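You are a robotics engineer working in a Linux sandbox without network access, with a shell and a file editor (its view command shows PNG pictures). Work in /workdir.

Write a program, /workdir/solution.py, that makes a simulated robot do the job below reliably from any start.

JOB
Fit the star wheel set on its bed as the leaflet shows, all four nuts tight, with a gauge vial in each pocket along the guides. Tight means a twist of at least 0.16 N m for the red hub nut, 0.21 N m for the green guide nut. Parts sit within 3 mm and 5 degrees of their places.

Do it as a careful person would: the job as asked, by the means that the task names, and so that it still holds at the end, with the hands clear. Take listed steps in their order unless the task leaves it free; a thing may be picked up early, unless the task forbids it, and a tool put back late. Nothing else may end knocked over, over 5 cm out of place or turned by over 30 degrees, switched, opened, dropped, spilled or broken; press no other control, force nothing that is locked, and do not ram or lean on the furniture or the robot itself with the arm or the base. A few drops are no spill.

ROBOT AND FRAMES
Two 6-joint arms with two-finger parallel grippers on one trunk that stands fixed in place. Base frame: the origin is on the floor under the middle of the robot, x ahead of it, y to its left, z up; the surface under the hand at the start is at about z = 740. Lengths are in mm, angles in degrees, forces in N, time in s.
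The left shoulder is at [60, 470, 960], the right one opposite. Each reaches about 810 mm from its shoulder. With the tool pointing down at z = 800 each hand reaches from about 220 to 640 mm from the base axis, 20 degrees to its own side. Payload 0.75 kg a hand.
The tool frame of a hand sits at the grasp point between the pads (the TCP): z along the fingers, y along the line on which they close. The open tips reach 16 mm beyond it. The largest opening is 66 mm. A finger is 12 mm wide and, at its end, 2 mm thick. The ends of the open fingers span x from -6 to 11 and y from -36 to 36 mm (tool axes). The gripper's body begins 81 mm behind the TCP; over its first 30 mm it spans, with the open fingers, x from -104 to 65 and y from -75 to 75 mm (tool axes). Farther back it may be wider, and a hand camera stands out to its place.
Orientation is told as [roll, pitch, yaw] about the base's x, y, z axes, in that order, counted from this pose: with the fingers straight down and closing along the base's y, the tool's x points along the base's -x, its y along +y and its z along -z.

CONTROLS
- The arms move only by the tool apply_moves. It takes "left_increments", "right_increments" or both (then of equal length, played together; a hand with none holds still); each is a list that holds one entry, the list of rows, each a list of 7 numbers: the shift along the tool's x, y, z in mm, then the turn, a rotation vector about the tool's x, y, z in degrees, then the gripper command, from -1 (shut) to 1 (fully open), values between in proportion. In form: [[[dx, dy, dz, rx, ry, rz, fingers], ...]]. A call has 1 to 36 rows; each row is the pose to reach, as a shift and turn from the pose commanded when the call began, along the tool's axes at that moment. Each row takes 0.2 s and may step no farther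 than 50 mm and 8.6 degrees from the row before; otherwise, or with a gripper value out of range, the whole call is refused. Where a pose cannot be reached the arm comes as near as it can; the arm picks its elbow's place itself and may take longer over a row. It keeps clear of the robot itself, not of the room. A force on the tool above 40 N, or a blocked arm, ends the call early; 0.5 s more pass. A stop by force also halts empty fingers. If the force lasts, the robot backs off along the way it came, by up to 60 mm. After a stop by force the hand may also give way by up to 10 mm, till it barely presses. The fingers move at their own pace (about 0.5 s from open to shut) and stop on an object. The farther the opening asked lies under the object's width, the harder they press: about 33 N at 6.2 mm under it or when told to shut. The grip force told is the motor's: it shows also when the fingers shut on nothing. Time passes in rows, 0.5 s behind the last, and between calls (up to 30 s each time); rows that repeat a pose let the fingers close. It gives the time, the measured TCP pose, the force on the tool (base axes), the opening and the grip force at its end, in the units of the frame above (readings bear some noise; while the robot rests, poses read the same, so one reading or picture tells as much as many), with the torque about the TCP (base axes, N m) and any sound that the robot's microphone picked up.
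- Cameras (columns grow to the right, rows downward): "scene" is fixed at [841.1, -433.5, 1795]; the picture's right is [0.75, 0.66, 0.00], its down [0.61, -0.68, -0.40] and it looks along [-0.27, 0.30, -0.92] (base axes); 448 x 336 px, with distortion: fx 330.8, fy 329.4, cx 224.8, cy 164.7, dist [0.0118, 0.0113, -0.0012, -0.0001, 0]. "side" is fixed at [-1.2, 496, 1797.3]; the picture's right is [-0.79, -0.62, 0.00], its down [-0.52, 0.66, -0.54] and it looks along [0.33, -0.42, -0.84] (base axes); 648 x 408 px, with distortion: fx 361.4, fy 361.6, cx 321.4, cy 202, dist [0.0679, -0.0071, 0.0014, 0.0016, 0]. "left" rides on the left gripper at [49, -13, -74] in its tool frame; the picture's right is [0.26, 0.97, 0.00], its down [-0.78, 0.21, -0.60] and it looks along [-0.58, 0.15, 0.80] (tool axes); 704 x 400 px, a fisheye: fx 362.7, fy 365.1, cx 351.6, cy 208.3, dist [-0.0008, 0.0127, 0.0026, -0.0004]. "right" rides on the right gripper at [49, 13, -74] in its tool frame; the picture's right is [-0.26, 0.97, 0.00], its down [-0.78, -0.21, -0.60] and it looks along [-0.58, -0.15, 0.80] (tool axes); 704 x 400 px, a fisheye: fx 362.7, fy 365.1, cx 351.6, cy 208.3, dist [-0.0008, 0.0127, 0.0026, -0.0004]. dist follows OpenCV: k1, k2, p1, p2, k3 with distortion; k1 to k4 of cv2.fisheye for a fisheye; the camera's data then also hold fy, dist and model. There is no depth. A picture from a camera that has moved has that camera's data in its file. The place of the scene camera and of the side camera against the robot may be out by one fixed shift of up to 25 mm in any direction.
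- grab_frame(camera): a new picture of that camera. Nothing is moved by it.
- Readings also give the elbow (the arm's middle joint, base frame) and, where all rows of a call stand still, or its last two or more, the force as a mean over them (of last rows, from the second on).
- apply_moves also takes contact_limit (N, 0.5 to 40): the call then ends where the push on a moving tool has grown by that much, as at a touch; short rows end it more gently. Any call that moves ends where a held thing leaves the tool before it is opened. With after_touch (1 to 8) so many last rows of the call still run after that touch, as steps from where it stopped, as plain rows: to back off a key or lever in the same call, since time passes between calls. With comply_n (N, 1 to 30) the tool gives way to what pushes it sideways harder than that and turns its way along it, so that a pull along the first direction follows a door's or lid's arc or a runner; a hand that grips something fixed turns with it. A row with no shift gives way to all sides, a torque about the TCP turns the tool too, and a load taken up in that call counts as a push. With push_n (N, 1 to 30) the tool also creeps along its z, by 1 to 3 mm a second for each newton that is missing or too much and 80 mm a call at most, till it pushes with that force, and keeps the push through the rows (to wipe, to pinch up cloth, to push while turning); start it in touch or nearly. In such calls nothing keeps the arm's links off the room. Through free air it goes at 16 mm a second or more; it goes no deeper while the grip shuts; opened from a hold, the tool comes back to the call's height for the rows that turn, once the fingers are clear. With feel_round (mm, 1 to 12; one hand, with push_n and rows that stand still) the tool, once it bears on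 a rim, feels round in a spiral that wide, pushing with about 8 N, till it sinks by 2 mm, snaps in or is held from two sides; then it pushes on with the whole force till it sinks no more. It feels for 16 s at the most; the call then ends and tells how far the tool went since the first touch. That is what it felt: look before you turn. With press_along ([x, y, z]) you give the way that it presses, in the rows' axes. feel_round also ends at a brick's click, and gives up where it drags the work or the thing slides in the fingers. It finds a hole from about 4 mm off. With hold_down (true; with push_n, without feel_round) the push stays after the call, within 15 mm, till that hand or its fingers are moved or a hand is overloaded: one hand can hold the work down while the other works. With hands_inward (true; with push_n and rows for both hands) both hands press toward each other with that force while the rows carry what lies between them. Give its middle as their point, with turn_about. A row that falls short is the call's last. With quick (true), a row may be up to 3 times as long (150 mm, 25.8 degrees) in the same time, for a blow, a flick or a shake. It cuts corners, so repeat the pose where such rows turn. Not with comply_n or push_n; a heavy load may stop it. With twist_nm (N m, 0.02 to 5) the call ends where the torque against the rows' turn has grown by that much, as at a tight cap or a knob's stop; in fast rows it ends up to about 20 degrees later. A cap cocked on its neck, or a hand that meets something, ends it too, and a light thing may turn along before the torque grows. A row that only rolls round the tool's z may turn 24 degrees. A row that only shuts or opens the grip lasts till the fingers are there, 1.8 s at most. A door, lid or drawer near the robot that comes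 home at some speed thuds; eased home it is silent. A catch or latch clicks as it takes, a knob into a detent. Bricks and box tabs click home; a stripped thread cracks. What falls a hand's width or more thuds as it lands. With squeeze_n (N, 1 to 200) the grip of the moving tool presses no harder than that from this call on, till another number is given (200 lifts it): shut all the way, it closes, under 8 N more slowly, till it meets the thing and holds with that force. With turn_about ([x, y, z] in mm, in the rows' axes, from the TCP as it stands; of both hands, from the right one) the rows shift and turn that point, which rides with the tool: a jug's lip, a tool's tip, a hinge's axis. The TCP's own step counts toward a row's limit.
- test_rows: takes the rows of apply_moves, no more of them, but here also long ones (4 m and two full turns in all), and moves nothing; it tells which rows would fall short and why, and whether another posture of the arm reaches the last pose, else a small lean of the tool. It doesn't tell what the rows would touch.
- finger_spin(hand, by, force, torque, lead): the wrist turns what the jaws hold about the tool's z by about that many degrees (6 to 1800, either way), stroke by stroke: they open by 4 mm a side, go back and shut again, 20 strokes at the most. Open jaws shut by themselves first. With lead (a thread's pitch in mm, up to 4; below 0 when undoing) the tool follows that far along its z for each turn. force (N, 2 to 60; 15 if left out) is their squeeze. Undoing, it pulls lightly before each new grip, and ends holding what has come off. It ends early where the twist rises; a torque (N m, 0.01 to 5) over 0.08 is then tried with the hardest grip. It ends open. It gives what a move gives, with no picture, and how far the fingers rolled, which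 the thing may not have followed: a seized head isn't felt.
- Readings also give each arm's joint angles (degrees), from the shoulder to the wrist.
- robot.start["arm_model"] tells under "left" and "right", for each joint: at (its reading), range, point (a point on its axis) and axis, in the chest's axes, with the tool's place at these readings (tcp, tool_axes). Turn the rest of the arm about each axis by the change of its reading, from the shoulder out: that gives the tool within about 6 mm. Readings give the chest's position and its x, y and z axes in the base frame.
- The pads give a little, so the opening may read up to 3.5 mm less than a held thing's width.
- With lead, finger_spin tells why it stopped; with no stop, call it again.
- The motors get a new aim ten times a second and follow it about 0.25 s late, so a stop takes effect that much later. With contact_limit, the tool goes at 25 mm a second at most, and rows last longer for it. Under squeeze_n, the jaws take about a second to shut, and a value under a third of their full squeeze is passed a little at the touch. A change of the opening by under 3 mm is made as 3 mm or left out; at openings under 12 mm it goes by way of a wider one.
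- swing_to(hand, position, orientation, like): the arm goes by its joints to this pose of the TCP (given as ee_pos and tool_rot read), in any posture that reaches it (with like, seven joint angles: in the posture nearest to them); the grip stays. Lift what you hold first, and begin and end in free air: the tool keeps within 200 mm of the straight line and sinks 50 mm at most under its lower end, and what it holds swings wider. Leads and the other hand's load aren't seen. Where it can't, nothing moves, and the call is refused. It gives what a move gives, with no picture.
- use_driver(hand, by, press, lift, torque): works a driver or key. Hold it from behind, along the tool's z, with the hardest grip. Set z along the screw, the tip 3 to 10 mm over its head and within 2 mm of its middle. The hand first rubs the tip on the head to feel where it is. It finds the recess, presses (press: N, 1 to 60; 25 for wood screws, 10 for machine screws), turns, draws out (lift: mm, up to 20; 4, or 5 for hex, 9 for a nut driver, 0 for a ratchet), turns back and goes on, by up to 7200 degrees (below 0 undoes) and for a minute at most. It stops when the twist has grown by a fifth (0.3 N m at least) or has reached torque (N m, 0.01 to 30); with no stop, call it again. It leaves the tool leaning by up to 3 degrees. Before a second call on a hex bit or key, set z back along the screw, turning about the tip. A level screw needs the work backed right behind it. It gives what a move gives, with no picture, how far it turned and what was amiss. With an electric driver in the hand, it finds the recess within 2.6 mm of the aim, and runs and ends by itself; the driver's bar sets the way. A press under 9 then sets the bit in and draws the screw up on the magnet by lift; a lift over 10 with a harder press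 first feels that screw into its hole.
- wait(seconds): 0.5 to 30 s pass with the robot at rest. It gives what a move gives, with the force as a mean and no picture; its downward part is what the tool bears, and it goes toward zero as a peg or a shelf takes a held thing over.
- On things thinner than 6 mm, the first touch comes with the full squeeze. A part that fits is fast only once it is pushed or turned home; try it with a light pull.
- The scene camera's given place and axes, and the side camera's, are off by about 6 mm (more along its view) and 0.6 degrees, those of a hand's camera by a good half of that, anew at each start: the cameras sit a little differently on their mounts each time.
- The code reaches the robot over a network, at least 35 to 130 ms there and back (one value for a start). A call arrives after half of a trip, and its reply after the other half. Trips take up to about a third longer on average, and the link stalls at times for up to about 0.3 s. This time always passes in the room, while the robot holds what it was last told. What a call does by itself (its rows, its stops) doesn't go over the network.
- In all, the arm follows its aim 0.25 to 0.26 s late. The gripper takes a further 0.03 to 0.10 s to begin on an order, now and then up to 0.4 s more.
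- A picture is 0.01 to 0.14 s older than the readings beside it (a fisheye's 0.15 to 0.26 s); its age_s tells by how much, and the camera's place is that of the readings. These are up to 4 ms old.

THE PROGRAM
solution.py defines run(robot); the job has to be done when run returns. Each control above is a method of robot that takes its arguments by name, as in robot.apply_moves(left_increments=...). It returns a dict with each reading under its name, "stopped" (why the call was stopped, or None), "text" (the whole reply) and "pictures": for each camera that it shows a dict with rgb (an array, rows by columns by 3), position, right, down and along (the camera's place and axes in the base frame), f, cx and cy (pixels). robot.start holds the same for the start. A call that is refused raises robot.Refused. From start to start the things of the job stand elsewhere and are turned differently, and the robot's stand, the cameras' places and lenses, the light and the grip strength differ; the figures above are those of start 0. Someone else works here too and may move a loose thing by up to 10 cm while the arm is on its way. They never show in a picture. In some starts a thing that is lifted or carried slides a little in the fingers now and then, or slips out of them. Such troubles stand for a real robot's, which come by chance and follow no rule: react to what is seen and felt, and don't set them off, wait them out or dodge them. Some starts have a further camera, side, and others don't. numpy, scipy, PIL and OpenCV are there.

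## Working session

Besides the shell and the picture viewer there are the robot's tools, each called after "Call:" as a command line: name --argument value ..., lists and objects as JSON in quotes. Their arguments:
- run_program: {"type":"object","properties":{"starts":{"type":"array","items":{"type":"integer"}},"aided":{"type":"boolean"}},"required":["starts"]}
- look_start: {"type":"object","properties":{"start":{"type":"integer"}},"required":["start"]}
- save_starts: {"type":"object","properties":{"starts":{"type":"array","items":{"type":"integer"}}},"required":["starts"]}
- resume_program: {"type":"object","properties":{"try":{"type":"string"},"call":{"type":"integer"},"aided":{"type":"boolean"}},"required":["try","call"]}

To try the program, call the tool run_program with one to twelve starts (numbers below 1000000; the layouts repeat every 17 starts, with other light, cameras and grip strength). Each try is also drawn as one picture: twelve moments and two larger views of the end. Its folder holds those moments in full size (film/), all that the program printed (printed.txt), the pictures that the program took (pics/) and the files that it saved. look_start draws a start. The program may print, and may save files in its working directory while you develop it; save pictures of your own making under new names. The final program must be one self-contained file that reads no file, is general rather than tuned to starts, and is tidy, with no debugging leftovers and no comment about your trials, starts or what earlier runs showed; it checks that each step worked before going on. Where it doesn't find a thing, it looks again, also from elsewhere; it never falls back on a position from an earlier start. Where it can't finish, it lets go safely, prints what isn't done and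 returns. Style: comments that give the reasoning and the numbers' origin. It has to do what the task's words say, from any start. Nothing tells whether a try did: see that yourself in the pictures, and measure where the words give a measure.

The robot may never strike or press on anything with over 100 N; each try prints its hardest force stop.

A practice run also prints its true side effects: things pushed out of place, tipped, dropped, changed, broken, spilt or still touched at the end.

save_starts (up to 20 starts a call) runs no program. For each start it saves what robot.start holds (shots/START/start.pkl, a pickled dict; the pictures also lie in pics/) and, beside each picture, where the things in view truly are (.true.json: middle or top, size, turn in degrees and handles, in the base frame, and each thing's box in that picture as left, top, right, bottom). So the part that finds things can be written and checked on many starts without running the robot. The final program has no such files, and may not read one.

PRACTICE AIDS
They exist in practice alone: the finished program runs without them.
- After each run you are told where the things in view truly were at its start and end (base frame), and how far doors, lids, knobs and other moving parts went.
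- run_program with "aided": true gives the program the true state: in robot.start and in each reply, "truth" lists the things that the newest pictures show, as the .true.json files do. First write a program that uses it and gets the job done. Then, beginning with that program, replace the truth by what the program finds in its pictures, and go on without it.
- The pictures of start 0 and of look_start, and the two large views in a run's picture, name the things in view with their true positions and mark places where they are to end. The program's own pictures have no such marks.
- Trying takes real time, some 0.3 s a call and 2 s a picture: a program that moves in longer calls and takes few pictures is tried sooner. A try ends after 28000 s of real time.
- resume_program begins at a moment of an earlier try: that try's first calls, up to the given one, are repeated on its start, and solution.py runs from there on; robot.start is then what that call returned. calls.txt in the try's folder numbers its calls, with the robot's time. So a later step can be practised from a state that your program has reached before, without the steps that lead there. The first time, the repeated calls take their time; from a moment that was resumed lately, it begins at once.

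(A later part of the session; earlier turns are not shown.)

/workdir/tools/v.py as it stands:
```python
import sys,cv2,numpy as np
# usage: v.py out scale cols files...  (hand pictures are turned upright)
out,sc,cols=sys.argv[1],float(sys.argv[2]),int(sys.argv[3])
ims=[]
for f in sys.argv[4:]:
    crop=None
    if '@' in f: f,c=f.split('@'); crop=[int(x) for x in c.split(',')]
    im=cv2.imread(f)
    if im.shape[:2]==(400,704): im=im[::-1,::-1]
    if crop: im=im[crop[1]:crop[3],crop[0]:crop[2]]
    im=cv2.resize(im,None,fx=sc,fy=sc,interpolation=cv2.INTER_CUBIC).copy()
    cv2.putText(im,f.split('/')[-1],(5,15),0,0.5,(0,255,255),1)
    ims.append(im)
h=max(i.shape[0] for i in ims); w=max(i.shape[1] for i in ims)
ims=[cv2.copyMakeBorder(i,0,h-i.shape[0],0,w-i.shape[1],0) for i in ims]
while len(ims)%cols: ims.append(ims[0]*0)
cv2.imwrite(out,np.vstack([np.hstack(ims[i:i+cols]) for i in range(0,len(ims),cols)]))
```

```bash
cd /workdir; grep -v "^   look\|hold err\|checkpoint\|DONE" runs/029_start0/out.txt | sed 's/ w [0-9.]*$//; s/tilt //; s/ q1 / /' | cut -c1-135 | sed -n '/THREAD.*middle spacer/,$p' | head -150
```

```text
THREAD n196 t262 the middle spacer entry 38.0 l (703,30) L60 a-5 h28 t4 c6.8 q[70, 36, -28, 14]
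     n197 rel [-1.9 0.3 68.6] [-3.6 0.1] lag -0.16 65.2 f [-6.4 2.4 2.8]
     n200 rel [-1.9 -0.3 47.7] [-3.7 -0.1] lag -0.28 67.0 f [1.2 -0.5 2.0]
     n203 rel [0.4 -0.3 36.7] [-4.1 0.0] lag -0.22 66.5 f [-1.5 0.4 4.2]
     n204 rel [0.3 -0.1 36.5] [-4.3 -0.1] lag 0.03 66.5 f [-1.3 -0.6 3.8]
     n205 rel [2.3 0.2 36.6] [-4.5 -0.0] lag -0.03 67.1 f [-4.7 0.7 8.6]
     n206 rel [2.8 0.3 36.5] [-4.3 -0.1] lag -0.03 67.2 f [-4.4 0.2 8.7]
     n207 rel [3.6 0.1 36.3] [-4.2 0.1] lag -0.07 67.5 f [-1.7 -1.0 6.7]
     n208 rel [4.0 -0.1 36.1] [-4.2 0.1] lag -0.04 67.7 f [-2.4 -1.3 8.3]
     n211 rel [1.3 1.9 38.7] [-3.5 -0.2] lag -3.10 66.7 f [3.2 -0.4 -6.0]
     n212 rel [-4.8 -0.1 41.1] [-3.1 -0.3] lag -3.38 64.6 f [3.6 -0.9 -5.2]
     n215 rel [-3.7 -0.1 35.8] [-3.7 -0.0] lag -0.27 65.4 f [-2.7 1.0 6.3]
     n216 rel [-2.3 0.2 35.4] [-4.2 -0.2] lag -0.05 65.8 f [-3.9 2.1 7.6]
     n217 rel [-1.5 -0.2 35.7] [-4.3 0.0] lag 0.18 66.1 f [-4.3 2.0 7.3]
     n218 rel [-0.3 0.1 35.7] [-4.3 -0.1] lag 0.10 66.5 f [-3.3 0.9 7.6]
     n219 rel [0.7 0.4 35.8] [-4.5 -0.0] lag 0.06 66.7 f [-3.1 1.6 8.6]
     n220 rel [1.2 0.2 35.6] [-4.4 -0.0] lag 0.12 66.9 f [-2.7 1.9 9.0]
     n221 rel [2.3 0.2 35.9] [-4.4 0.1] lag 0.12 67.3 f [-1.1 0.8 6.8]
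     n222 rel [3.2 0.3 35.7] [-4.4 -0.0] lag 0.07 67.6 f [-2.8 -1.2 8.0]
     n223 rel [3.5 0.2 35.7] [-4.4 -0.1] lag 0.23 67.7 f [-2.5 1.6 6.4]
     n224 rel [4.1 0.3 35.3] [-4.3 -0.1] lag 0.27 67.9 f [-1.7 -0.4 8.3]
     n225 rel [4.6 0.3 35.0] [-4.2 -0.0] lag 0.30 68.1 f [-0.8 -1.0 5.8]
     n228 rel [1.1 -0.2 36.5] [-4.4 -0.3] lag -1.81 66.8 f [3.1 -2.3 -0.7]
     n229 rel [-1.3 1.7 36.5] [-4.4 -0.1] lag -1.14 66.1 f [-0.8 0.0 1.8]
     n230 rel [-0.9 1.3 36.2] [-4.1 -0.1] lag -0.22 66.3 f [-1.6 1.5 4.3]
     n231 rel [-0.0 1.3 35.9] [-4.3 -0.0] lag 0.13 66.6 f [-0.8 0.1 7.8]
     n232 rel [1.5 0.8 35.9] [-4.7 -0.1] lag 0.56 67.0 f [-1.7 2.3 9.9]
     n233 rel [0.9 0.6 35.2] [-4.7 -0.0] lag 0.69 66.9 f [1.6 -1.9 10.8]
     n234 rel [0.2 0.3 34.7] [-4.5 0.0] lag 0.82 66.8 f [-0.4 0.1 12.1]
     n235 rel [0.2 0.1 35.0] [-4.5 -0.0] lag 0.32 66.7 f [-0.9 -0.2 7.1]
     n236 rel [1.8 -0.0 35.0] [-4.7 0.1] lag 0.37 67.2 f [-3.1 1.4 9.8]
     n237 rel [-0.4 0.3 31.4] [-4.2 -0.1] lag 0.58 67.0 f [-0.8 -1.4 11.3]
     n238 rel [1.1 0.0 31.3] [-4.2 -0.1] lag 0.08 67.5 f [-3.1 1.4 9.4]
     n239 rel [0.7 -0.0 31.2] [-4.6 -0.1] lag 0.24 67.3 f [1.2 -2.3 6.9]
     n240 rel [0.5 0.3 31.5] [-4.4 -0.1] lag 0.18 67.3 f [-1.3 -0.4 10.3]
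     n241 rel [0.6 0.2 31.6] [-4.5 0.1] lag 0.33 67.3 f [-2.0 0.4 6.1]
     n242 rel [-1.4 0.6 22.2] [-3.9 0.1] lag -0.36 68.0 f [-1.0 -0.1 1.7]
TROUBLE the middle spacer is not seen on its seat
TAKE n247 t340 spacer cost 7.1 p0.0 r (429,-203) L8 a-2 h0 t0 c0.0 q[34, 103, 1, 34] -> r (331,0) L8 a-0 h0 t0 c0.0 q[47, 76, 1, 47]
PUT n264 t362 r (331,-45) L10 a-3 h0 t0 c0.0 q[39, 92, 0, 37]
TAKE n274 t377 spacer cost 0.1 p0.1 l (331,-44) L18 a2 h0 t0 c0.0 q[48, 75, -5, 38] -> l (615,118) L18 a2 h0 t0 c0.1 q[64, 37, -6, 61]
THREAD n291 t397 the left spacer entry 38.0 l (615,118) L16 a2 h0 t0 c0.7 q[66, 32, -6, 66]
     n292 rel [-1.3 0.6 69.3] [0.4 -0.1] lag -0.77 64.5 f [-6.7 3.7 -0.4]
     n295 rel [-1.2 -0.3 44.8] [0.3 0.1] lag -3.36 64.6 f [10.1 -5.4 -0.5]
     n298 rel [0.5 0.1 35.1] [-0.5 0.1] lag -0.26 63.6 f [1.1 -1.8 1.1]
     n299 rel [1.3 0.3 32.0] [-0.2 0.1] lag -0.76 64.9 f [4.5 -2.5 0.8]
     n302 rel [0.9 0.4 4.4] [-0.5 -0.1] lag -0.83 65.6 f [0.6 -1.3 -3.1]
     n303 rel [1.3 0.4 -2.0] [-0.6 -0.1] lag -0.71 66.0 f [9.0 -5.3 6.2]
     n304 rel [-2.8 -0.5 -4.2] [0.5 -0.1] lag -0.80 66.1 f [-8.4 5.3 0.9]
TAKE n309 t421 spacer cost 1.2 p0.2 r (333,-308) L32 a-101 h0 t0 c1.0 q[30, 121, -35, 50] -> r (614,-58) L32 a-1 h0 t0 c0.0 q[61, 46, 1
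THREAD n324 t439 the right spacer entry 38.0 r (614,-58) L33 a-1 h0 t0 c0.0 q[60, 49, 1, 36]
     n325 rel [-1.5 0.5 69.0] [0.2 -0.1] lag -0.30 54.4 f [-7.6 -5.0 0.6]
     n328 rel [-1.7 -0.8 47.4] [-0.0 0.1] lag -0.22 55.5 f [0.3 -0.1 1.6]
     n331 rel [-1.3 0.1 36.9] [-0.1 0.1] lag 0.09 56.7 f [-3.5 -3.1 5.6]
     n332 rel [0.4 -0.1 32.0] [-0.3 -0.1] lag -0.03 57.4 f [-2.5 -2.4 3.4]
     n335 rel [1.0 -0.2 10.1] [-0.7 -0.0] lag 0.15 59.2 f [5.2 3.2 2.9]
     n336 rel [0.9 -0.2 -0.2] [-0.6 0.0] lag 0.14 60.2 f [-2.7 -0.9 3.5]
     n337 rel [0.1 -2.0 -1.7] [-0.3 0.0] lag 0.01 60.3 f [-3.0 -2.2 4.7]
TAKE n342 t466 guide cost 5.0 p3.8 l (374,438) L44 a-36 h0 t0 c0.9 q[28, 140, 63, -39] -> l (615,30) L44 a-15 h0 t0 c0.2 q[64, 43, -30,
THREAD n362 t488 the upper guide entry 26.0 l (615,30) L44 a-12 h0 t0 c0.2 q[63, 46, -28, 30]
     n364 rel [-2.7 -0.9 55.6] [0.4 -0.2] yaw -0.6 lag -0.39 57.4 f [-5.7 3.0 -0.7]
     n367 rel [-3.6 1.4 33.0] [0.4 -0.0] yaw -0.4 lag -0.63 59.1 f [0.2 -0.7 1.4]
     n370 rel [0.7 1.6 26.0] [-0.5 -0.2] yaw 0.3 lag -0.22 59.6 f [-2.9 1.7 5.5]
     n371 rel [2.3 1.7 25.6] [-0.8 -0.2] yaw 0.2 lag -0.03 60.1 f [-6.7 3.8 5.0]
     n372 rel [2.3 1.8 25.7] [-0.7 -0.0] yaw 0.1 lag 0.20 60.3 f [0.7 -0.1 8.2]
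     n373 rel [2.8 1.7 25.4] [-0.3 -0.2] yaw 0.1 lag 0.30 60.5 f [-5.7 2.1 6.6]
     n374 rel [4.6 1.8 25.4] [-0.5 -0.2] yaw 0.3 lag 0.14 61.0 f [-1.0 -0.1 6.6]
     n375 rel [4.9 1.8 25.5] [-0.4 0.0] yaw 0.2 lag 0.10 61.3 f [2.2 -0.5 7.9]
     n378 rel [3.4 2.5 30.9] [0.7 0.7] yaw -0.2 lag -3.57 61.1 f [5.5 -1.7 -3.9]
     n379 rel [-5.9 -0.9 27.3] [0.8 -0.0] yaw -0.2 lag -3.46 58.1 f [9.0 -4.3 -3.4]
     n382 rel [-3.4 -1.1 25.4] [-0.2 0.0] yaw -0.1 lag -0.13 58.2 f [-5.5 2.5 4.4]
     n383 rel [-2.7 -0.3 16.7] [0.3 0.4] yaw 0.6 lag -0.46 59.3 f [-0.7 -2.0 -0.5]
     n386 rel [-1.2 -0.2 2.7] [0.1 0.6] yaw 0.3 lag -0.02 61.6 f [-14.5 9.0 7.0]
     n387 rel [-1.0 -0.2 -1.6] [-0.2 0.4] yaw 0.4 lag -0.08 61.9 f [-9.9 4.4 5.5]
     n388 rel [-3.7 -0.1 -8.0] [0.2 -0.6] yaw -0.6 lag -0.49 62.3 f [-6.4 2.1 1.7]
TROUBLE the upper guide is not seen on its seat
TAKE n393 t536 wheel cost 1.8 p0.7 r (649,-406) L58 a9 h0 t0 c0.2 q[45, 103, -23, -29] -> r (615,30) L58 a18 h0 t0 c0.9 q[66, 46, 58, 2
THREAD n408 t555 the upper wheel entry 38.0 r (615,30) L58 a18 h0 t0 c2.2 q[66, 45, 58, 22]
     n409 rel [-0.5 1.9 56.2] [0.3 0.0] yaw 0.4 lag -0.57 59.8 f [-3.6 -2.3 0.6]
     n412 rel [-2.0 0.6 44.9] [0.4 0.0] yaw 0.1 lag -0.60 60.7 f [0.8 0.2 0.0]
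     n415 rel [-1.6 -0.1 32.3] [0.2 -0.1] yaw -0.1 lag -0.58 62.1 f [-1.6 -1.1 1.2]
     n418 rel [-0.8 0.2 8.6] [-0.2 -0.1] yaw -0.2 lag -0.34 64.8 f [-2.9 -1.5 2.1]
     n419 rel [-0.9 0.1 0.1] [-0.3 -0.0] yaw -0.1 lag 0.04 65.7 f [-3.4 -2.3 3.7]
     n420 rel [-1.1 -1.0 -0.2] [-0.1 0.4] yaw -0.1 lag -0.03 65.8 f [-5.4 -3.2 3.3]
TAKE n425 t582 green nut cost 2.9 p0.8 l (503,301) L62 a-5 h0 t0 c0.0 q[39, 131, 4, -52] -> l (703,30) L62 a7 h0 t0 c2.1 q[70, 35, 25, 
THREAD n440 t601 the middle green nut entry 7.7 l (703,30) L60 a-2 h0 t0 c2.0 q[70, 33, -16, 16]
     n441 rel [-0.6 1.3 38.0] [0.6 0.0] lag -0.89 66.6 f [-9.0 4.2 1.1]
     n444 rel [-1.8 -1.1 11.8] [0.7 -0.1] lag -3.58 67.3 f [9.4 -4.2 -2.1]
     n447 rel [0.7 0.4 6.2] [-0.4 -0.2] lag -0.69 68.3 f [-12.8 5.2 4.6]
     n448 rel [0.5 -0.1 5.3] [-0.3 -0.1] lag -0.43 68.3 f [-7.5 1.9 3.6]
     n449 rel [-0.7 -0.4 0.7] [0.3 0.2] lag -0.25 68.7 f [-5.1 0.6 2.1]
     n452 rel [-1.4 0.6 0.8] [0.2 0.1] lag -0.29 68.7 f [-4.8 1.2 3.1]
TAKE n457 t626 green nut cost 0.1 p0.1 l (465,196) L18 a9 h0 t0 c0.0 q[33, 103, 0, 26] -> l (615,118) L18 a-1 h0 t0 c0.1 q[61, 34, -7, 
THREAD n476 t645 the left green nut entry 7.7 l (615,118) L18 a-1 h0 t0 c0.0 q[61, 34, -7, 66]
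     n477 rel [-0.5 0.0 39.5] [-0.1 -0.0] lag 0.24 59.6 f [-8.4 4.7 -0.6]
     n480 rel [-3.3 0.5 12.9] [0.4 -0.2] lag -2.58 59.4 f [10.0 -5.5 -1.6]
     n483 rel [-0.8 -0.1 5.9] [-0.3 -0.1] lag -0.08 59.8 f [-7.2 3.8 2.9]
     n484 rel [0.2 -0.1 -0.4] [0.0 0.1] lag -0.41 61.0 f [-3.7 2.4 2.4]
     n487 rel [-1.2 0.9 -2.4] [0.5 -0.2] lag -0.73 61.3 f [-9.1 5.2 -0.5]
TAKE n492 t668 green nut cost 2.1 p0.7 l (407,260) L58 a-39 h0 t0 c0.6 q[36, 132, 64, -53] -> l (614,-58) L58 a10 h0 t0 c0.8 q[67, 39, 
THREAD n511 t689 the right green nut entry 7.7 l (614,-58) L58 a11 h0 t0 c0.7 q[67, 40, 31, 19]
     n512 rel [-0.3 0.3 38.5] [0.3 -0.5] lag -0.72 62.8 f [-5.7 6.8 1.2]
     n515 rel [-1.4 1.7 15.4] [0.5 0.1] lag -0.67 64.8 f [0.2 0.2 1.4]
     n518 rel [0.2 -0.8 7.2] [-0.4 0.1] lag -0.31 65.8 f [-4.6 5.4 4.2]
     n519 rel [1.0 -0.1 7.1] [-0.5 0.0] lag -0.06 66.1 f [-3.7 1.6 5.6]
     n520 rel [1.6 -0.3 6.9] [-0.2 -0.4] lag -0.05 66.6 f [-8.0 6.5 9.9]
     n521 rel [3.1 -0.3 6.8] [-0.5 -0.2] lag 0.02 66.9 f [-3.4 2.7 7.8]
     n522 rel [2.9 -0.3 6.6] [-0.2 0.0] lag 0.31 67.0 f [-4.1 3.0 9.6]
     n523 rel [4.3 -0.4 6.4] [-0.3 -0.1] lag 0.13 67.5 f [-6.9 6.7 8.9]
     n526 rel [-2.2 0.8 8.0] [-0.0 -0.5] lag -3.72 67.3 f [2.1 -2.1 -2.3]
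     n527 rel [-4.1 1.5 9.6] [0.8 -0.2] lag -3.83 66.8 f [6.9 -7.2 -2.5]
     n530 rel [-3.6 -0.2 3.0] [0.1 0.2] lag -0.57 67.2 f [-4.6 6.6 1.9]
     n533 rel [-2.4 -0.4 1.8] [0.1 0.0] lag 0.22 67.8 f [-20.2 19.2 8.7]
     n534 rel [-1.9 -0.3 -3.2] [0.4 0.1] lag -0.67 68.7 f [-6.4 6.3 1.9]
TAKE n539 t729 red nut cost 1.2 p0.5 r (516,-287) L50 a-20 h0 t0 c0.7 q[35, 122, 47, -33] -> r (615,30) L50 a-3 h0 t0 c0.0 q[62, 42, -6
THREAD n559 t751 the red nut entry 8.0 r (615,30) L50 a-4 h0 t0 c0.0 q[62, 42, -7, 24]
     n560 rel [-1.1 -1.0 26.8] [0.4 -0.2] lag -0.47 59.9 f [-8.0 -6.8 0.9]
     n563 rel [-3.3 -0.7 10.9] [0.8 0.0] lag -3.20 60.2 f [7.6 7.5 -3.3]
     n566 rel [-0.3 -0.4 4.2] [-0.2 -0.1] lag -0.64 61.1 f [-1.2 0.0 1.2]
     n569 rel [0.5 0.1 0.6] [-0.4 -0.0] lag -0.65 61.5 f [-1.0 -0.7 5.1]
     n570 rel [-0.5 0.0 -1.9] [-0.1 0.0] lag -0.73 61.6 f [-3.4 -2.6 2.3]
TAKE n575 t774 vial cost 2.6 p0.4 l (460,-133) L44 a2 h0 t0 c0.0 q[61, 48, -2, 27] -> l (668,52) L44 a-14 h13 t0 c2.2 q[66, 32, -25, 40
PUT n590 t796 l (376,-180) L42 a7 h0 t0 c0.0 q[62, 45, 4, 31]
TAKE n600 t810 vial cost 2.5 p0.4 l (377,-182) L44 a1 h0 t0 c0.0 q[61, 48, -4, 27] -> l (668,52) L44 a-14 h13 t0 c2.1 q[66, 33, -25, 40
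PUT n614 t828 l (376,-180) L42 a1 h0 t0 c0.0 q[62, 46, -6, 30]
TAKE n624 t841 vial cost 2.5 p0.4 l (379,-179) L44 a1 h0 t0 c0.0 q[60, 49, -5, 26] -> l (668,52) L44 a-14 h13 t0 c2.1 q[66, 33, -25, 40
PUT n643 t863 l (376,-180) L42 a1 h0 t0 c0.0 q[62, 45, -6, 31]
TAKE n653 t876 vial cost 2.5 p0.4 l (377,-180) L44 a1 h0 t0 c0.0 q[60, 49, -5, 26] -> l (668,52) L44 a-14 h13 t0 c2.1 q[66, 33, -25, 40
PUT n668 t895 l (376,-180) L42 a1 h0 t0 c0.0 q[61, 46, -5, 29]
TAKE n678 t909 vial cost 2.5 p0.4 l (377,-180) L44 a1 h0 t0 c0.0 q[60, 49, -5, 26] -> l (668,52) L44 a-14 h13 t0 c2.1 q[66, 32, -25, 40
PUT n692 t926 l (376,-180) L42 a1 h0 t0 c0.0 q[62, 46, -5, 30]
TAKE n702 t940 vial cost 2.5 p0.4 l (376,-179) L44 a1 h0 t0 c0.0 q[60, 50, -5, 26] -> l (668,52) L44 a-14 h13 t0 c2.1 q[66, 32, -25, 40
PUT n716 t957 l (376,-180) L42 a1 h0 t0 c0.0 q[61, 47, -6, 29]
TAKE n727 t972 vial cost 4.9 p2.2 r (404,-92) L58 a-2 h0 t0 c0.1 q[30, 126, 6, -36] -> r (668,7) L58 a10 h8 t0 c2.7 q[69, 35, 32, 19]
THREAD n742 t996 the vial at -22.5 degrees entry 44.0 r (668,7) L58 a10 h8 t0 c2.6 q[69, 37, 33, 17]
     n743 rel [-1.0 0.8 89.3] [0.3 -0.0] lag -0.61 61.7 f [-8.4 -4.7 -0.6]
     n746 rel [-1.9 -1.4 51.8] [0.4 0.1] lag -0.81 63.7 f [0.4 0.7 0.8]
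     n749 rel [-2.8 -0.7 35.8] [0.3 0.1] lag -0.52 64.1 f [-1.0 -0.2 1.2]
     n752 rel [-1.7 0.4 9.1] [-0.1 0.1] lag -0.51 66.7 f [-4.3 -1.1 2.3]
     n753 rel [-1.6 0.1 9.1] [-0.1 -0.0] lag -0.54 66.7 f [-4.8 -3.2 2.7]
TAKE n758 t1021 vial cost 0.3 p0.2 l (460,27) L32 a4 h0 t0 c0.0 q[39, 85, -1, 23] -> l (637,83) L32 a-11 h0 t0 c0.0 q[61, 41, -16, 47]
THREAD n778 t1043 the vial at 67.5 degrees entry 44.0 l (637,83) L31 a-12 h0 t0 c0.1 q[62, 39, -16, 49]
     n779 rel [-0.7 0.4 90.6] [0.3 0.0] lag -1.04 59.5 f [-8.2 4.6 -0.5]
     n782 rel [-2.9 0.2 50.0] [0.6 0.1] lag -3.38 59.1 f [9.8 -6.2 -1.4]
     n785 rel [-0.6 0.5 37.3] [-0.1 -0.1] lag -0.67 59.3 f [-2.6 0.5 0.3]
     n788 rel [3.2 0.1 18.8] [-1.0 0.0] lag -0.26 60.4 f [4.9 -2.9 6.6]
     n789 rel [3.2 -0.2 18.7] [-1.2 0.0] lag 0.02 60.2 f [-2.0 -0.8 5.7]
     n790 rel [1.8 -0.5 18.9] [-0.6 -0.2] lag 0.16 60.3 f [0.4 -1.3 9.1]
     n791 rel [1.2 -0.6 19.1] [-0.3 0.1] lag 0.22 60.6 f [-2.9 0.0 7.9]
     n792 rel [8.5 1.1 16.6] [-2.3 -0.1] lag 1.09 60.7 f [5.2 -3.9 14.1]
```

```bash
cd /workdir; grep "look 19[0-9]\|look 2[0-4][0-9]" runs/029_start0/out.txt | cut -c1-220; c=300,200,640,500; d=runs/029_start0; python tools/v.py view/a.png 1.3 4 $d/s0202.jpg@$c $d/s0210.jpg@$c $d/s0214.jpg@$c $d/s0227.jpg@$c $d/s0246.jpg@$c $d/s0392.jpg@$c $d/s0424.jpg@$c $d/s0456.jpg@$c
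```

```text
   look 190 spacer 0.71 n151 x1 [-0.1 0.1 0.1 -0.2 -0.2 0.0]
   look 196 spacer* 0.68 n156 x4 [1.1 -1.2 2.1 -2.0 -1.0 -0.0]
   look 199 bed 0.04 n42 x0 [0.1 0.3 -0.1 0.0 -0.0 0.0] | spacer* 0.65 n154 x0 [0.0 0.1 -0.0 0.7 0.4 -0.0]
   look 202 bed 0.44 n113 x3 [-1.1 -0.8 0.4 -0.1 0.1 -0.1] | spacer* 0.54 n155 x1 [0.4 -0.5 -0.0 0.1 0.1 -0.0] | spacer* 0.71 n103 x2 [1.6 -3.0 -1.2 4.0 2.7 0.0]
   look 210 bed 0.80 n119 x1 [-0.3 -0.7 0.2 -0.1 0.0 -0.1] | guide 0.96 n108 x0 | spacer* 0.69 n103 x0 [-0.1 0.3 -0.1 0.0 0.1 0.0]
   look 214 bed 0.71 n168 x3 [-0.0 -0.0 0.7 -0.1 -0.2 0.0] | guide 0.98 n89 x0 | spacer* 0.68 n104 x0 [-0.1 0.2 0.0 -0.2 0.0 0.0]
   look 227 bed 0.77 n118 x0 [0.0 0.1 -0.0 -0.0 0.0 0.0] | guide 0.96 n123 x0 | spacer* 0.70 n104 x0 [-0.0 0.1 0.0 -0.0 0.1 0.0]
   look 245 bed 0.53 n202 x5 [0.9 -0.8 -0.4 -0.2 0.1 0.0] | guide 0.98 n57 x0 | spacer 0.12 n74 x1[ WARN:0@0.020] global loadsave.cpp:275 findDecoder imread_('runs/029_start0/s0246.jpg'): can't open/read file: check file path/integrity
Traceback (most recent call last):
  File "/workdir/tools/v.py", line 9, in <module>
    if im.shape[:2]==(400,704): im=im[::-1,::-1]
       ^^^^^^^^
AttributeError: 'NoneType' object has no attribute 'shape'
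```

View /workdir/view/a.png

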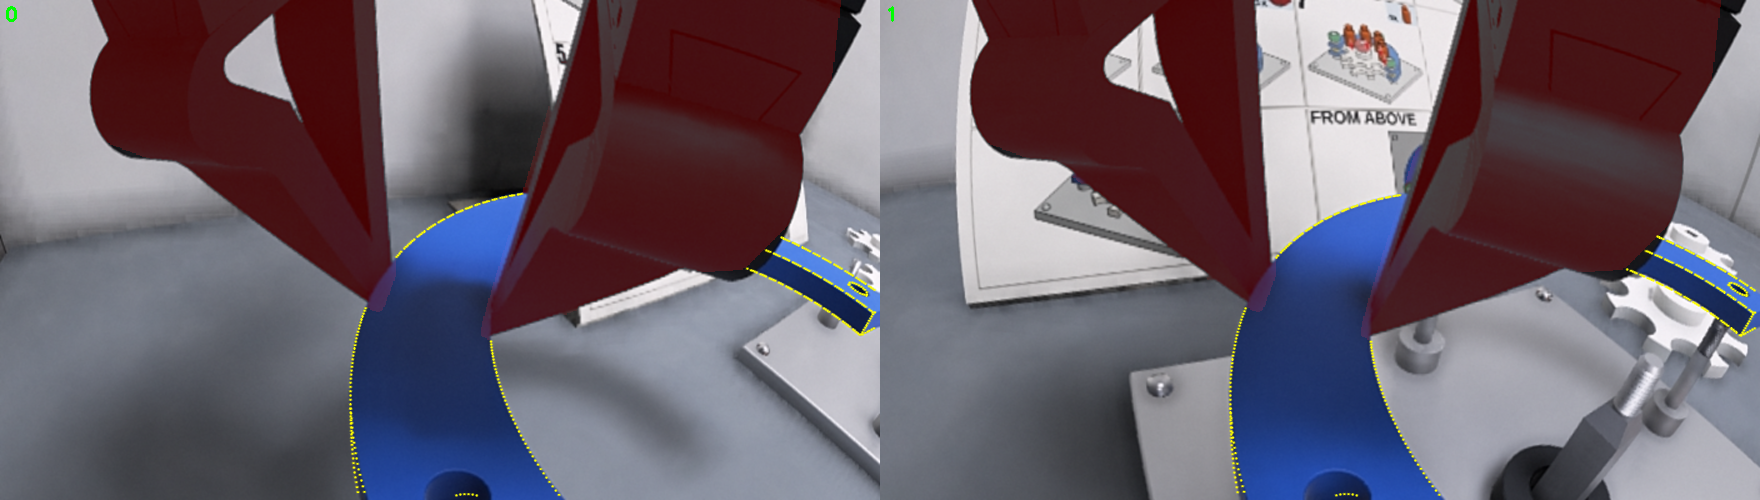

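```bash
cd /workdir; c=300,200,640,500; d=runs/029_start0; ls $d | grep "^s0\(19\|2[0-4]\|39\|42\|45\)" | tr '\n' ' '; python tools/v.py view/a.png 1.3 4 $d/s0196.jpg@$c $d/s0199.jpg@$c $d/s0202.jpg@$c $d/s0210.jpg@$c $d/s0214.jpg@$c $d/s0227.jpg@$c $d/s0245.jpg@$c $d/s0391.jpg@$c
```

```text
s0190.jpg s0196.jpg s0199.jpg s0202.jpg s0210.jpg s0214.jpg s0227.jpg s0245.jpg s0391.jpg s0399.jpg s0423.jpg s0451.jpg s0455.jpg 
```

View /workdir/view/a.png

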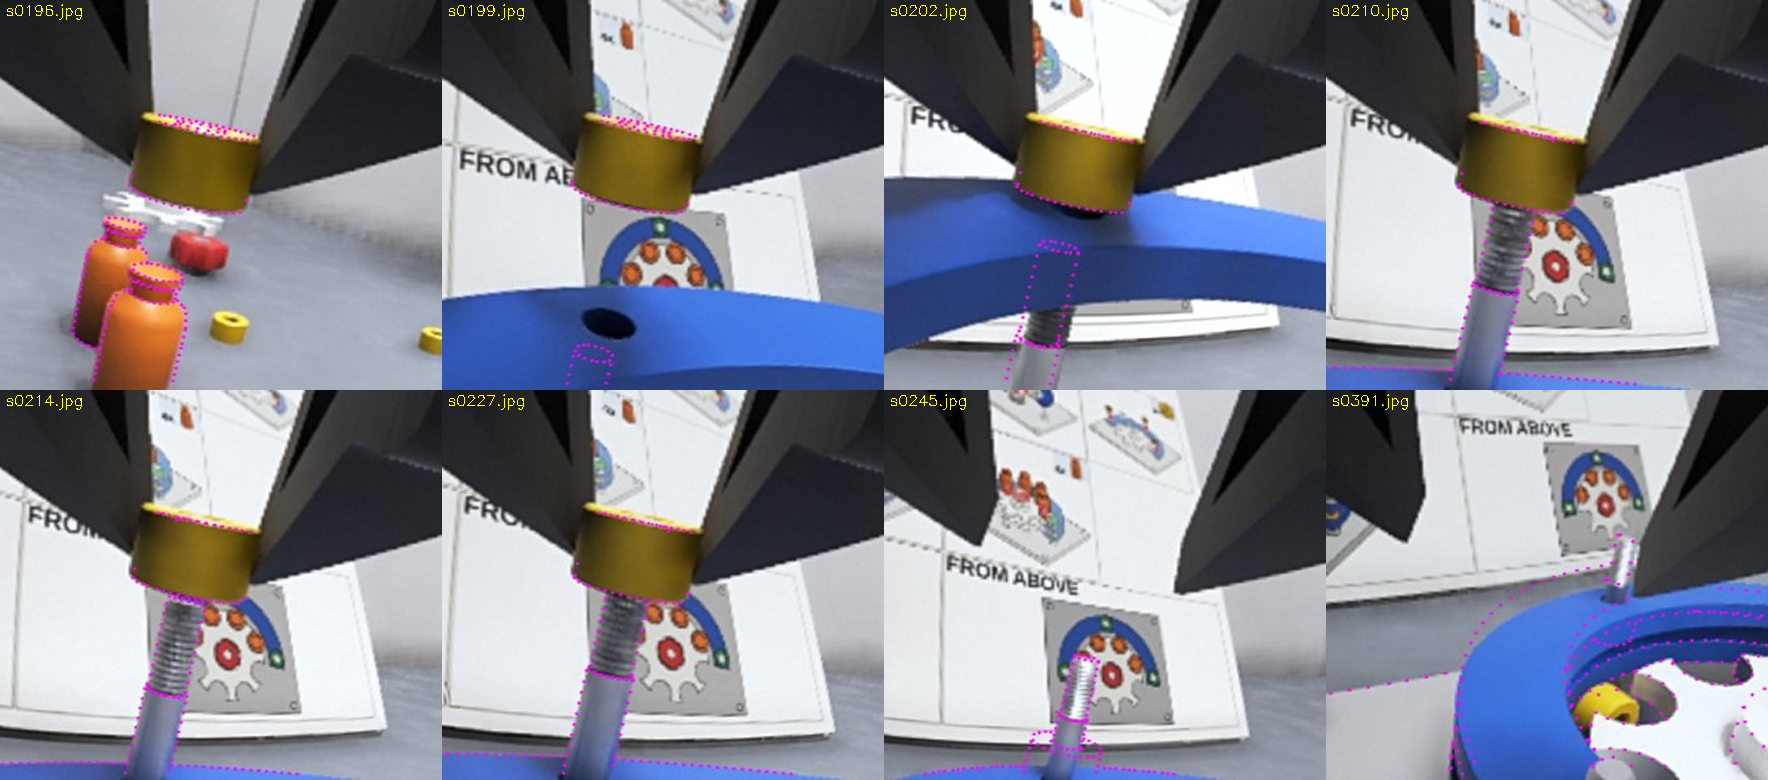

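```bash
cd /workdir; cat > tools/l.sh <<'E'
# l.sh run start pattern [looks]: the THREAD blocks that match
awk -v pat="$3" '/^THREAD|^TAKE|^PUT|^TIGHT/{p=($0~pat)} p{print}' runs/$1_start$2/out.txt | grep -v "checkpoint" | { if [ -z "$4" ]; then grep -v "^   look"; else cat; fi; } | sed 's/ w [0-9.]*$//; s/tilt //; s/ q1 / /; s/^ *//; s/rel //; s/-0\.0 /0 /g; s/ 0\.0/ 0/g' | cut -c1-${5:-170}
E
chmod +x tools/l.sh; tools/l.sh 029 0 "THREAD.*lower guide" 1; for s in 1 2; do tools/l.sh 029 $s "THREAD.*middle spacer" 1; done; tools/l.sh 029 2 "THREAD.*nut" 1
```

```text
THREAD n83 t98 the lower guide entry 48.0 l (614,30) L31 a18 h0 t0 c0.1 q[60, 50, 10, 41]
n84 [-3.5 0.7 74.5] [0.5 -0.2] yaw -0.3 lag -0.40 53.1 f [-2.3 2.2 -1.1]
look 86 bed 0.72 n614 x2 [-0.4 -0.1 0.4 -0.1 0.1 -0.2] | guide* 0.66 n402 x0 [-0.4 0.1 0 0 0.2 -0.0]
n87 [-3.5 0.6 53.3] [0.6 -0.3] yaw -0.2 lag -0.64 54.6 f [1.3 -0.6 1.0]
look 89 bed 0.77 n641 x1 [-0.2 0 -0.1 0 0 0] | collar 0.82 n41 x1 | guide* 0.68 n403 x0 [0.0 0 0 0 0 0]
n90 [-0.3 -0.2 48.2] [-0.2 0.3] yaw 0.2 lag -0.17 55.2 f [-0.6 0.3 3.3]
n91 [-0.3 -0.3 45.1] [-0.1 0.4] yaw 0.1 lag 0.18 55.5 f [-13.5 9.2 6.3]
n92 [-0.2 -0.3 44.1] [0.5 -0.0] yaw 0.2 lag -0.05 56.2 f [-14.4 8.5 7.0]
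look 94 bed 0.76 n620 x0 [0 -0.1 0 0 0 0] | collar 0.73 n58 x0 | guide* 0.60 n394 x9 [0.5 -0.2 0.8 -0.8 -2.3 0.2]
n95 [-0.2 -0.1 33.8] [-0.7 0.1] yaw 0 lag 1.46 57.9 f [-24.5 14.3 18.6]
n96 [-0.3 0 34.1] [-0.4 0.1] yaw 0.1 lag 0.24 58.1 f [-13.2 6.8 9.1]
n97 [-0.2 0.1 34.1] [-0.1 0.2] yaw 0.1 lag 0.30 58.3 f [-11.6 7.0 10.2]
n98 [0 0.2 33.4] [-0.2 -0.2] yaw 0.1 lag 0.46 58.4 f [-8.4 3.9 11.3]
n99 [4.4 -0.3 28.0] [-1.7 0.3] yaw -0.3 lag 1.57 59.0 f [-8.8 5.5 18.7]
n100 [4.4 -0.1 28.3] [-1.5 0.5] yaw 0 lag 1.58 59.0 f [3.9 -3.4 17.0]
n101 [3.2 0 22.4] [-0.7 0] yaw 0.1 lag 0.67 59.9 f [11.4 -6.4 9.6]
n102 [4.0 -0.1 19.7] [-1.7 0.2] yaw -0.2 lag 2.04 59.6 f [-4.5 4.6 18.2]
n103 [3.9 0 19.4] [-1.5 0.3] yaw -0.1 lag 1.93 59.7 f [-3.4 2.1 14.5]
n104 [3.7 0.1 19.5] [-1.0 0.3] yaw 0 lag -0.13 60.0 f [11.0 -7.2 7.1]
n105 [3.3 0.3 19.6] [-1.1 0.2] yaw 0 lag 09 59.9 f [5.1 -3.1 1.7]
n106 [4.4 -0.3 18.4] [-1.4 0.4] yaw 0 lag 1.65 60.0 f [-14.4 10.1 18.6]
n107 [4.3 -0.2 17.9] [-1.4 0.3] yaw 0 lag 1.60 60.0 f [-2.7 0.7 13.0]
n108 [4.0 -0.1 17.7] [-1.3 0.1] yaw -0.1 lag 1.54 60.1 f [8.6 -6.5 11.6]
n109 [3.7 0 17.8] [-1.0 0.1] yaw -0.2 lag -0.02 60.3 f [8.4 -5.1 6.7]
n110 [-4.9 3.3 5.5] [0.8 -0.8] yaw -0.4 lag -0.06 60.3 f [-2.8 3.3 1.2]
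look 113 bed 0.66 n661 x0 [-0.2 0.2 0.2 0 0.1 -0.0] | collar 0.79 n118 x0 | guide 0.14 n584 x9 [-0.1 0.1 -0.9 0.5 0.2 -2.3]
TROUBLE the lower guide is not seen on its seat
THREAD n188 t251 the middle spacer entry 38.0 l (703,30) L65 a-5 h33 t8 c9.4 q[70, 39, -50, 10]
n189 [-0.8 0.6 69.2] [-7.8 -0.2] lag -0.41 65.4 f [-7.9 0.8 3.2]
look 191 bed 0.68 n17 x3 [-0.9 -0.1 -0.9 0 0.1 -0.1] | spacer* 0.72 n153 x0 [0.2 0.1 0 0.1 0.1 0]
n192 [-2.1 -0.5 44.8] [-7.4 -0.3] lag -0.55 67.7 f [-0.6 0.6 1.0]
look 194 bed 0.58 n144 x1 [-0.2 0.1 0.5 0 0 0] | spacer* 0.68 n153 x0 [0 0 0 0 0.1 0]
n195 [-0.7 0.3 37.4] [-8.0 0.1] lag -0.13 68.9 f [-4.6 1.1 6.5]
n196 [0.7 0.3 36.5] [-8.3 -0.2] lag 09 69.4 f [-3.5 0.3 7.7]
n197 [1.0 0.3 36.2] [-8.4 0.1] lag 0.32 69.6 f [-0.4 -1.5 5.9]
n198 [1.4 0.1 35.3] [-8.1 0.1] lag 00 69.9 f [0.1 -3.0 4.4]
n199 [1.7 0.7 32.8] [-8.2 -0.1] lag -0.40 70.4 f [2.9 -1.3 1.0]
look 201 bed 0.70 n121 x4 [-0.8 0.2 0.6 0 0 0] | guide 0.93 n149 x1 | spacer* 0.66 n151 x0 [0.1 0 0 0 -0.2 0]
n202 [3.0 0.3 32.6] [-8.6 0.2] lag -0.44 70.4 f [-2.5 1.1 1.5]
look 205 bed 0.54 n82 x1 [0.2 0.5 0 0.1 0 0.1]
TROUBLE the middle spacer is not seen on its seat
THREAD n153 t205 the middle spacer entry 38.0 l (702,30) L57 a-1 h19 t0 c4.3 q[70, 36, -6, 15]
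n154 [-1.4 0.9 69.1] [0.4 0] lag -0.34 64.4 f [-9.7 6.8 0.7]
look 156 bed 0.29 n39 x1 [-0.6 -0.1 -0.5 0 0 -0.0] | spacer* 0.61 n150 x0 [0.0 -0.1 -0.1 0.4 -0.6 -0.0]
n157 [-2.2 0.3 47.7] [0.4 -0.1] lag -0.21 65.7 f [1.4 -1.5 1.5]
look 159 bed 0.70 n128 x3 [-1.0 -0.5 -0.7 0 0.1 -0.1] | spacer* 0.62 n152 x0 [0 -0.1 0.1 -0.2 0.3 -0.0]
n160 [0.3 0.2 37.1] [-0.6 -0.0] lag -0.03 67.5 f [-0.9 -0.8 3.4]
n161 [0.8 0 36.1] [-0.4 -0.1] lag 0.10 67.9 f [-7.4 3.9 4.4]
n162 [0.7 0 32.8] [-0.3 -0.1] lag 0.12 68.2 f [-5.9 3.5 3.7]
look 164 bed 0.66 n183 x1 [-0.1 0 0.1 0 -0.1 0.1] | guide 0.91 n201 x3 | spacer* 0.65 n150 x1 [-0.3 -0.2 0.1 -0.7 1.0 -0.0]
n165 [1.2 0.1 27.2] [-0.8 0.1] lag 0.77 69.2 f [-0.3 -1.3 0.4]
n166 [1.0 0.1 23.5] [-1.2 -0.0] lag 0.61 69.3 f [14.8 -10.2 3.4]
n167 [-0.1 0 23.6] [-0.6 -0.3] lag 0.77 69.2 f [1.5 -1.2 0.2]
n168 [-0.1 0 23.7] [-0.6 -0.1] lag 0.14 69.2 f [4.2 -4.8 -0.9]
n169 [-0.6 -0.1 24.1] [-0.2 0.2] lag 0.46 69.2 f [-1.6 -0.3 -1.5]
n170 [0.1 -0.2 26.1] [-0.3 -0.1] lag 0.78 69.2 f [-5.4 2.6 3.2]
n171 [1.6 0 29.3] [-0.9 -0.0] lag 0.88 69.1 f [-16.8 9.1 3.5]
n172 [-2.0 0.4 19.9] [0.1 -0.0] lag 0.70 69.2 f [-16.3 10.2 11.2]
n173 [-2.9 -0.2 17.4] [0.3 -0.0] lag 0.62 69.3 f [-0.6 0.1 2.6]
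look 176 bed 0.54 n275 x1 [0 0.6 0 0 0.1 0] | guide 0.93 n125 x0 | spacer 0.78 n103 x2
DONE the middle spacer ([701.0, 30.0, 780.0], [774.0, 786.0], 98.0, 0)
THREAD n367 t490 the middle green nut entry 7.7 l (702,30) L63 a8 h0 t4 c3.4 q[69, 37, 40, 12]
n368 [-1.6 1.1 38.3] [-3.6 -0.4] lag -0.19 64.8 f [-6.5 5.5 1.6]
look 370 bed none | greenN* 0.61 n282 x0 [0 -0.1 0 0 -0.1 -0.3]
n371 [-1.5 0.5 16.8] [-3.7 0.1] lag -0.44 67.0 f [1.3 -1.1 0.8]
look 373 bed 0.56 n59 x4 [0.6 1.4 0 0.1 0 0.1] | guide 0.90 n147 x2 | greenN* 0.64 n282 x0 [0 -0.1 0 0 -0.1 0]
n374 [-1.3 0.9 3.2] [-3.9 0.1] lag -0.31 68.5 f [-1.5 2.2 3.3]
look 376 bed 0.36 n34 x2 [0.2 0.2 0.4 0 0.1 0] | wheel 0.88 n45 x3 | guide 0.87 n357 x11 | greenN* 0.60 n262 x0 [0 -0.1 0 0.1 0 0]
n377 [-0.9 0.9 0.4] [-3.7 -0.0] lag -0.51 68.7 f [-2.9 4.9 2.3]
STOP 378 stopped in row 3 (left hand): the force on the tool passed its limit at 56 N (the readings are from after the stop); the commanded pose is now the measured one
TROUBLE the left arm was stopped: stopped in row 3 (left hand): the force on the tool passed its limit at 56 N (the readings are from after the stop); the commanded pose 
```

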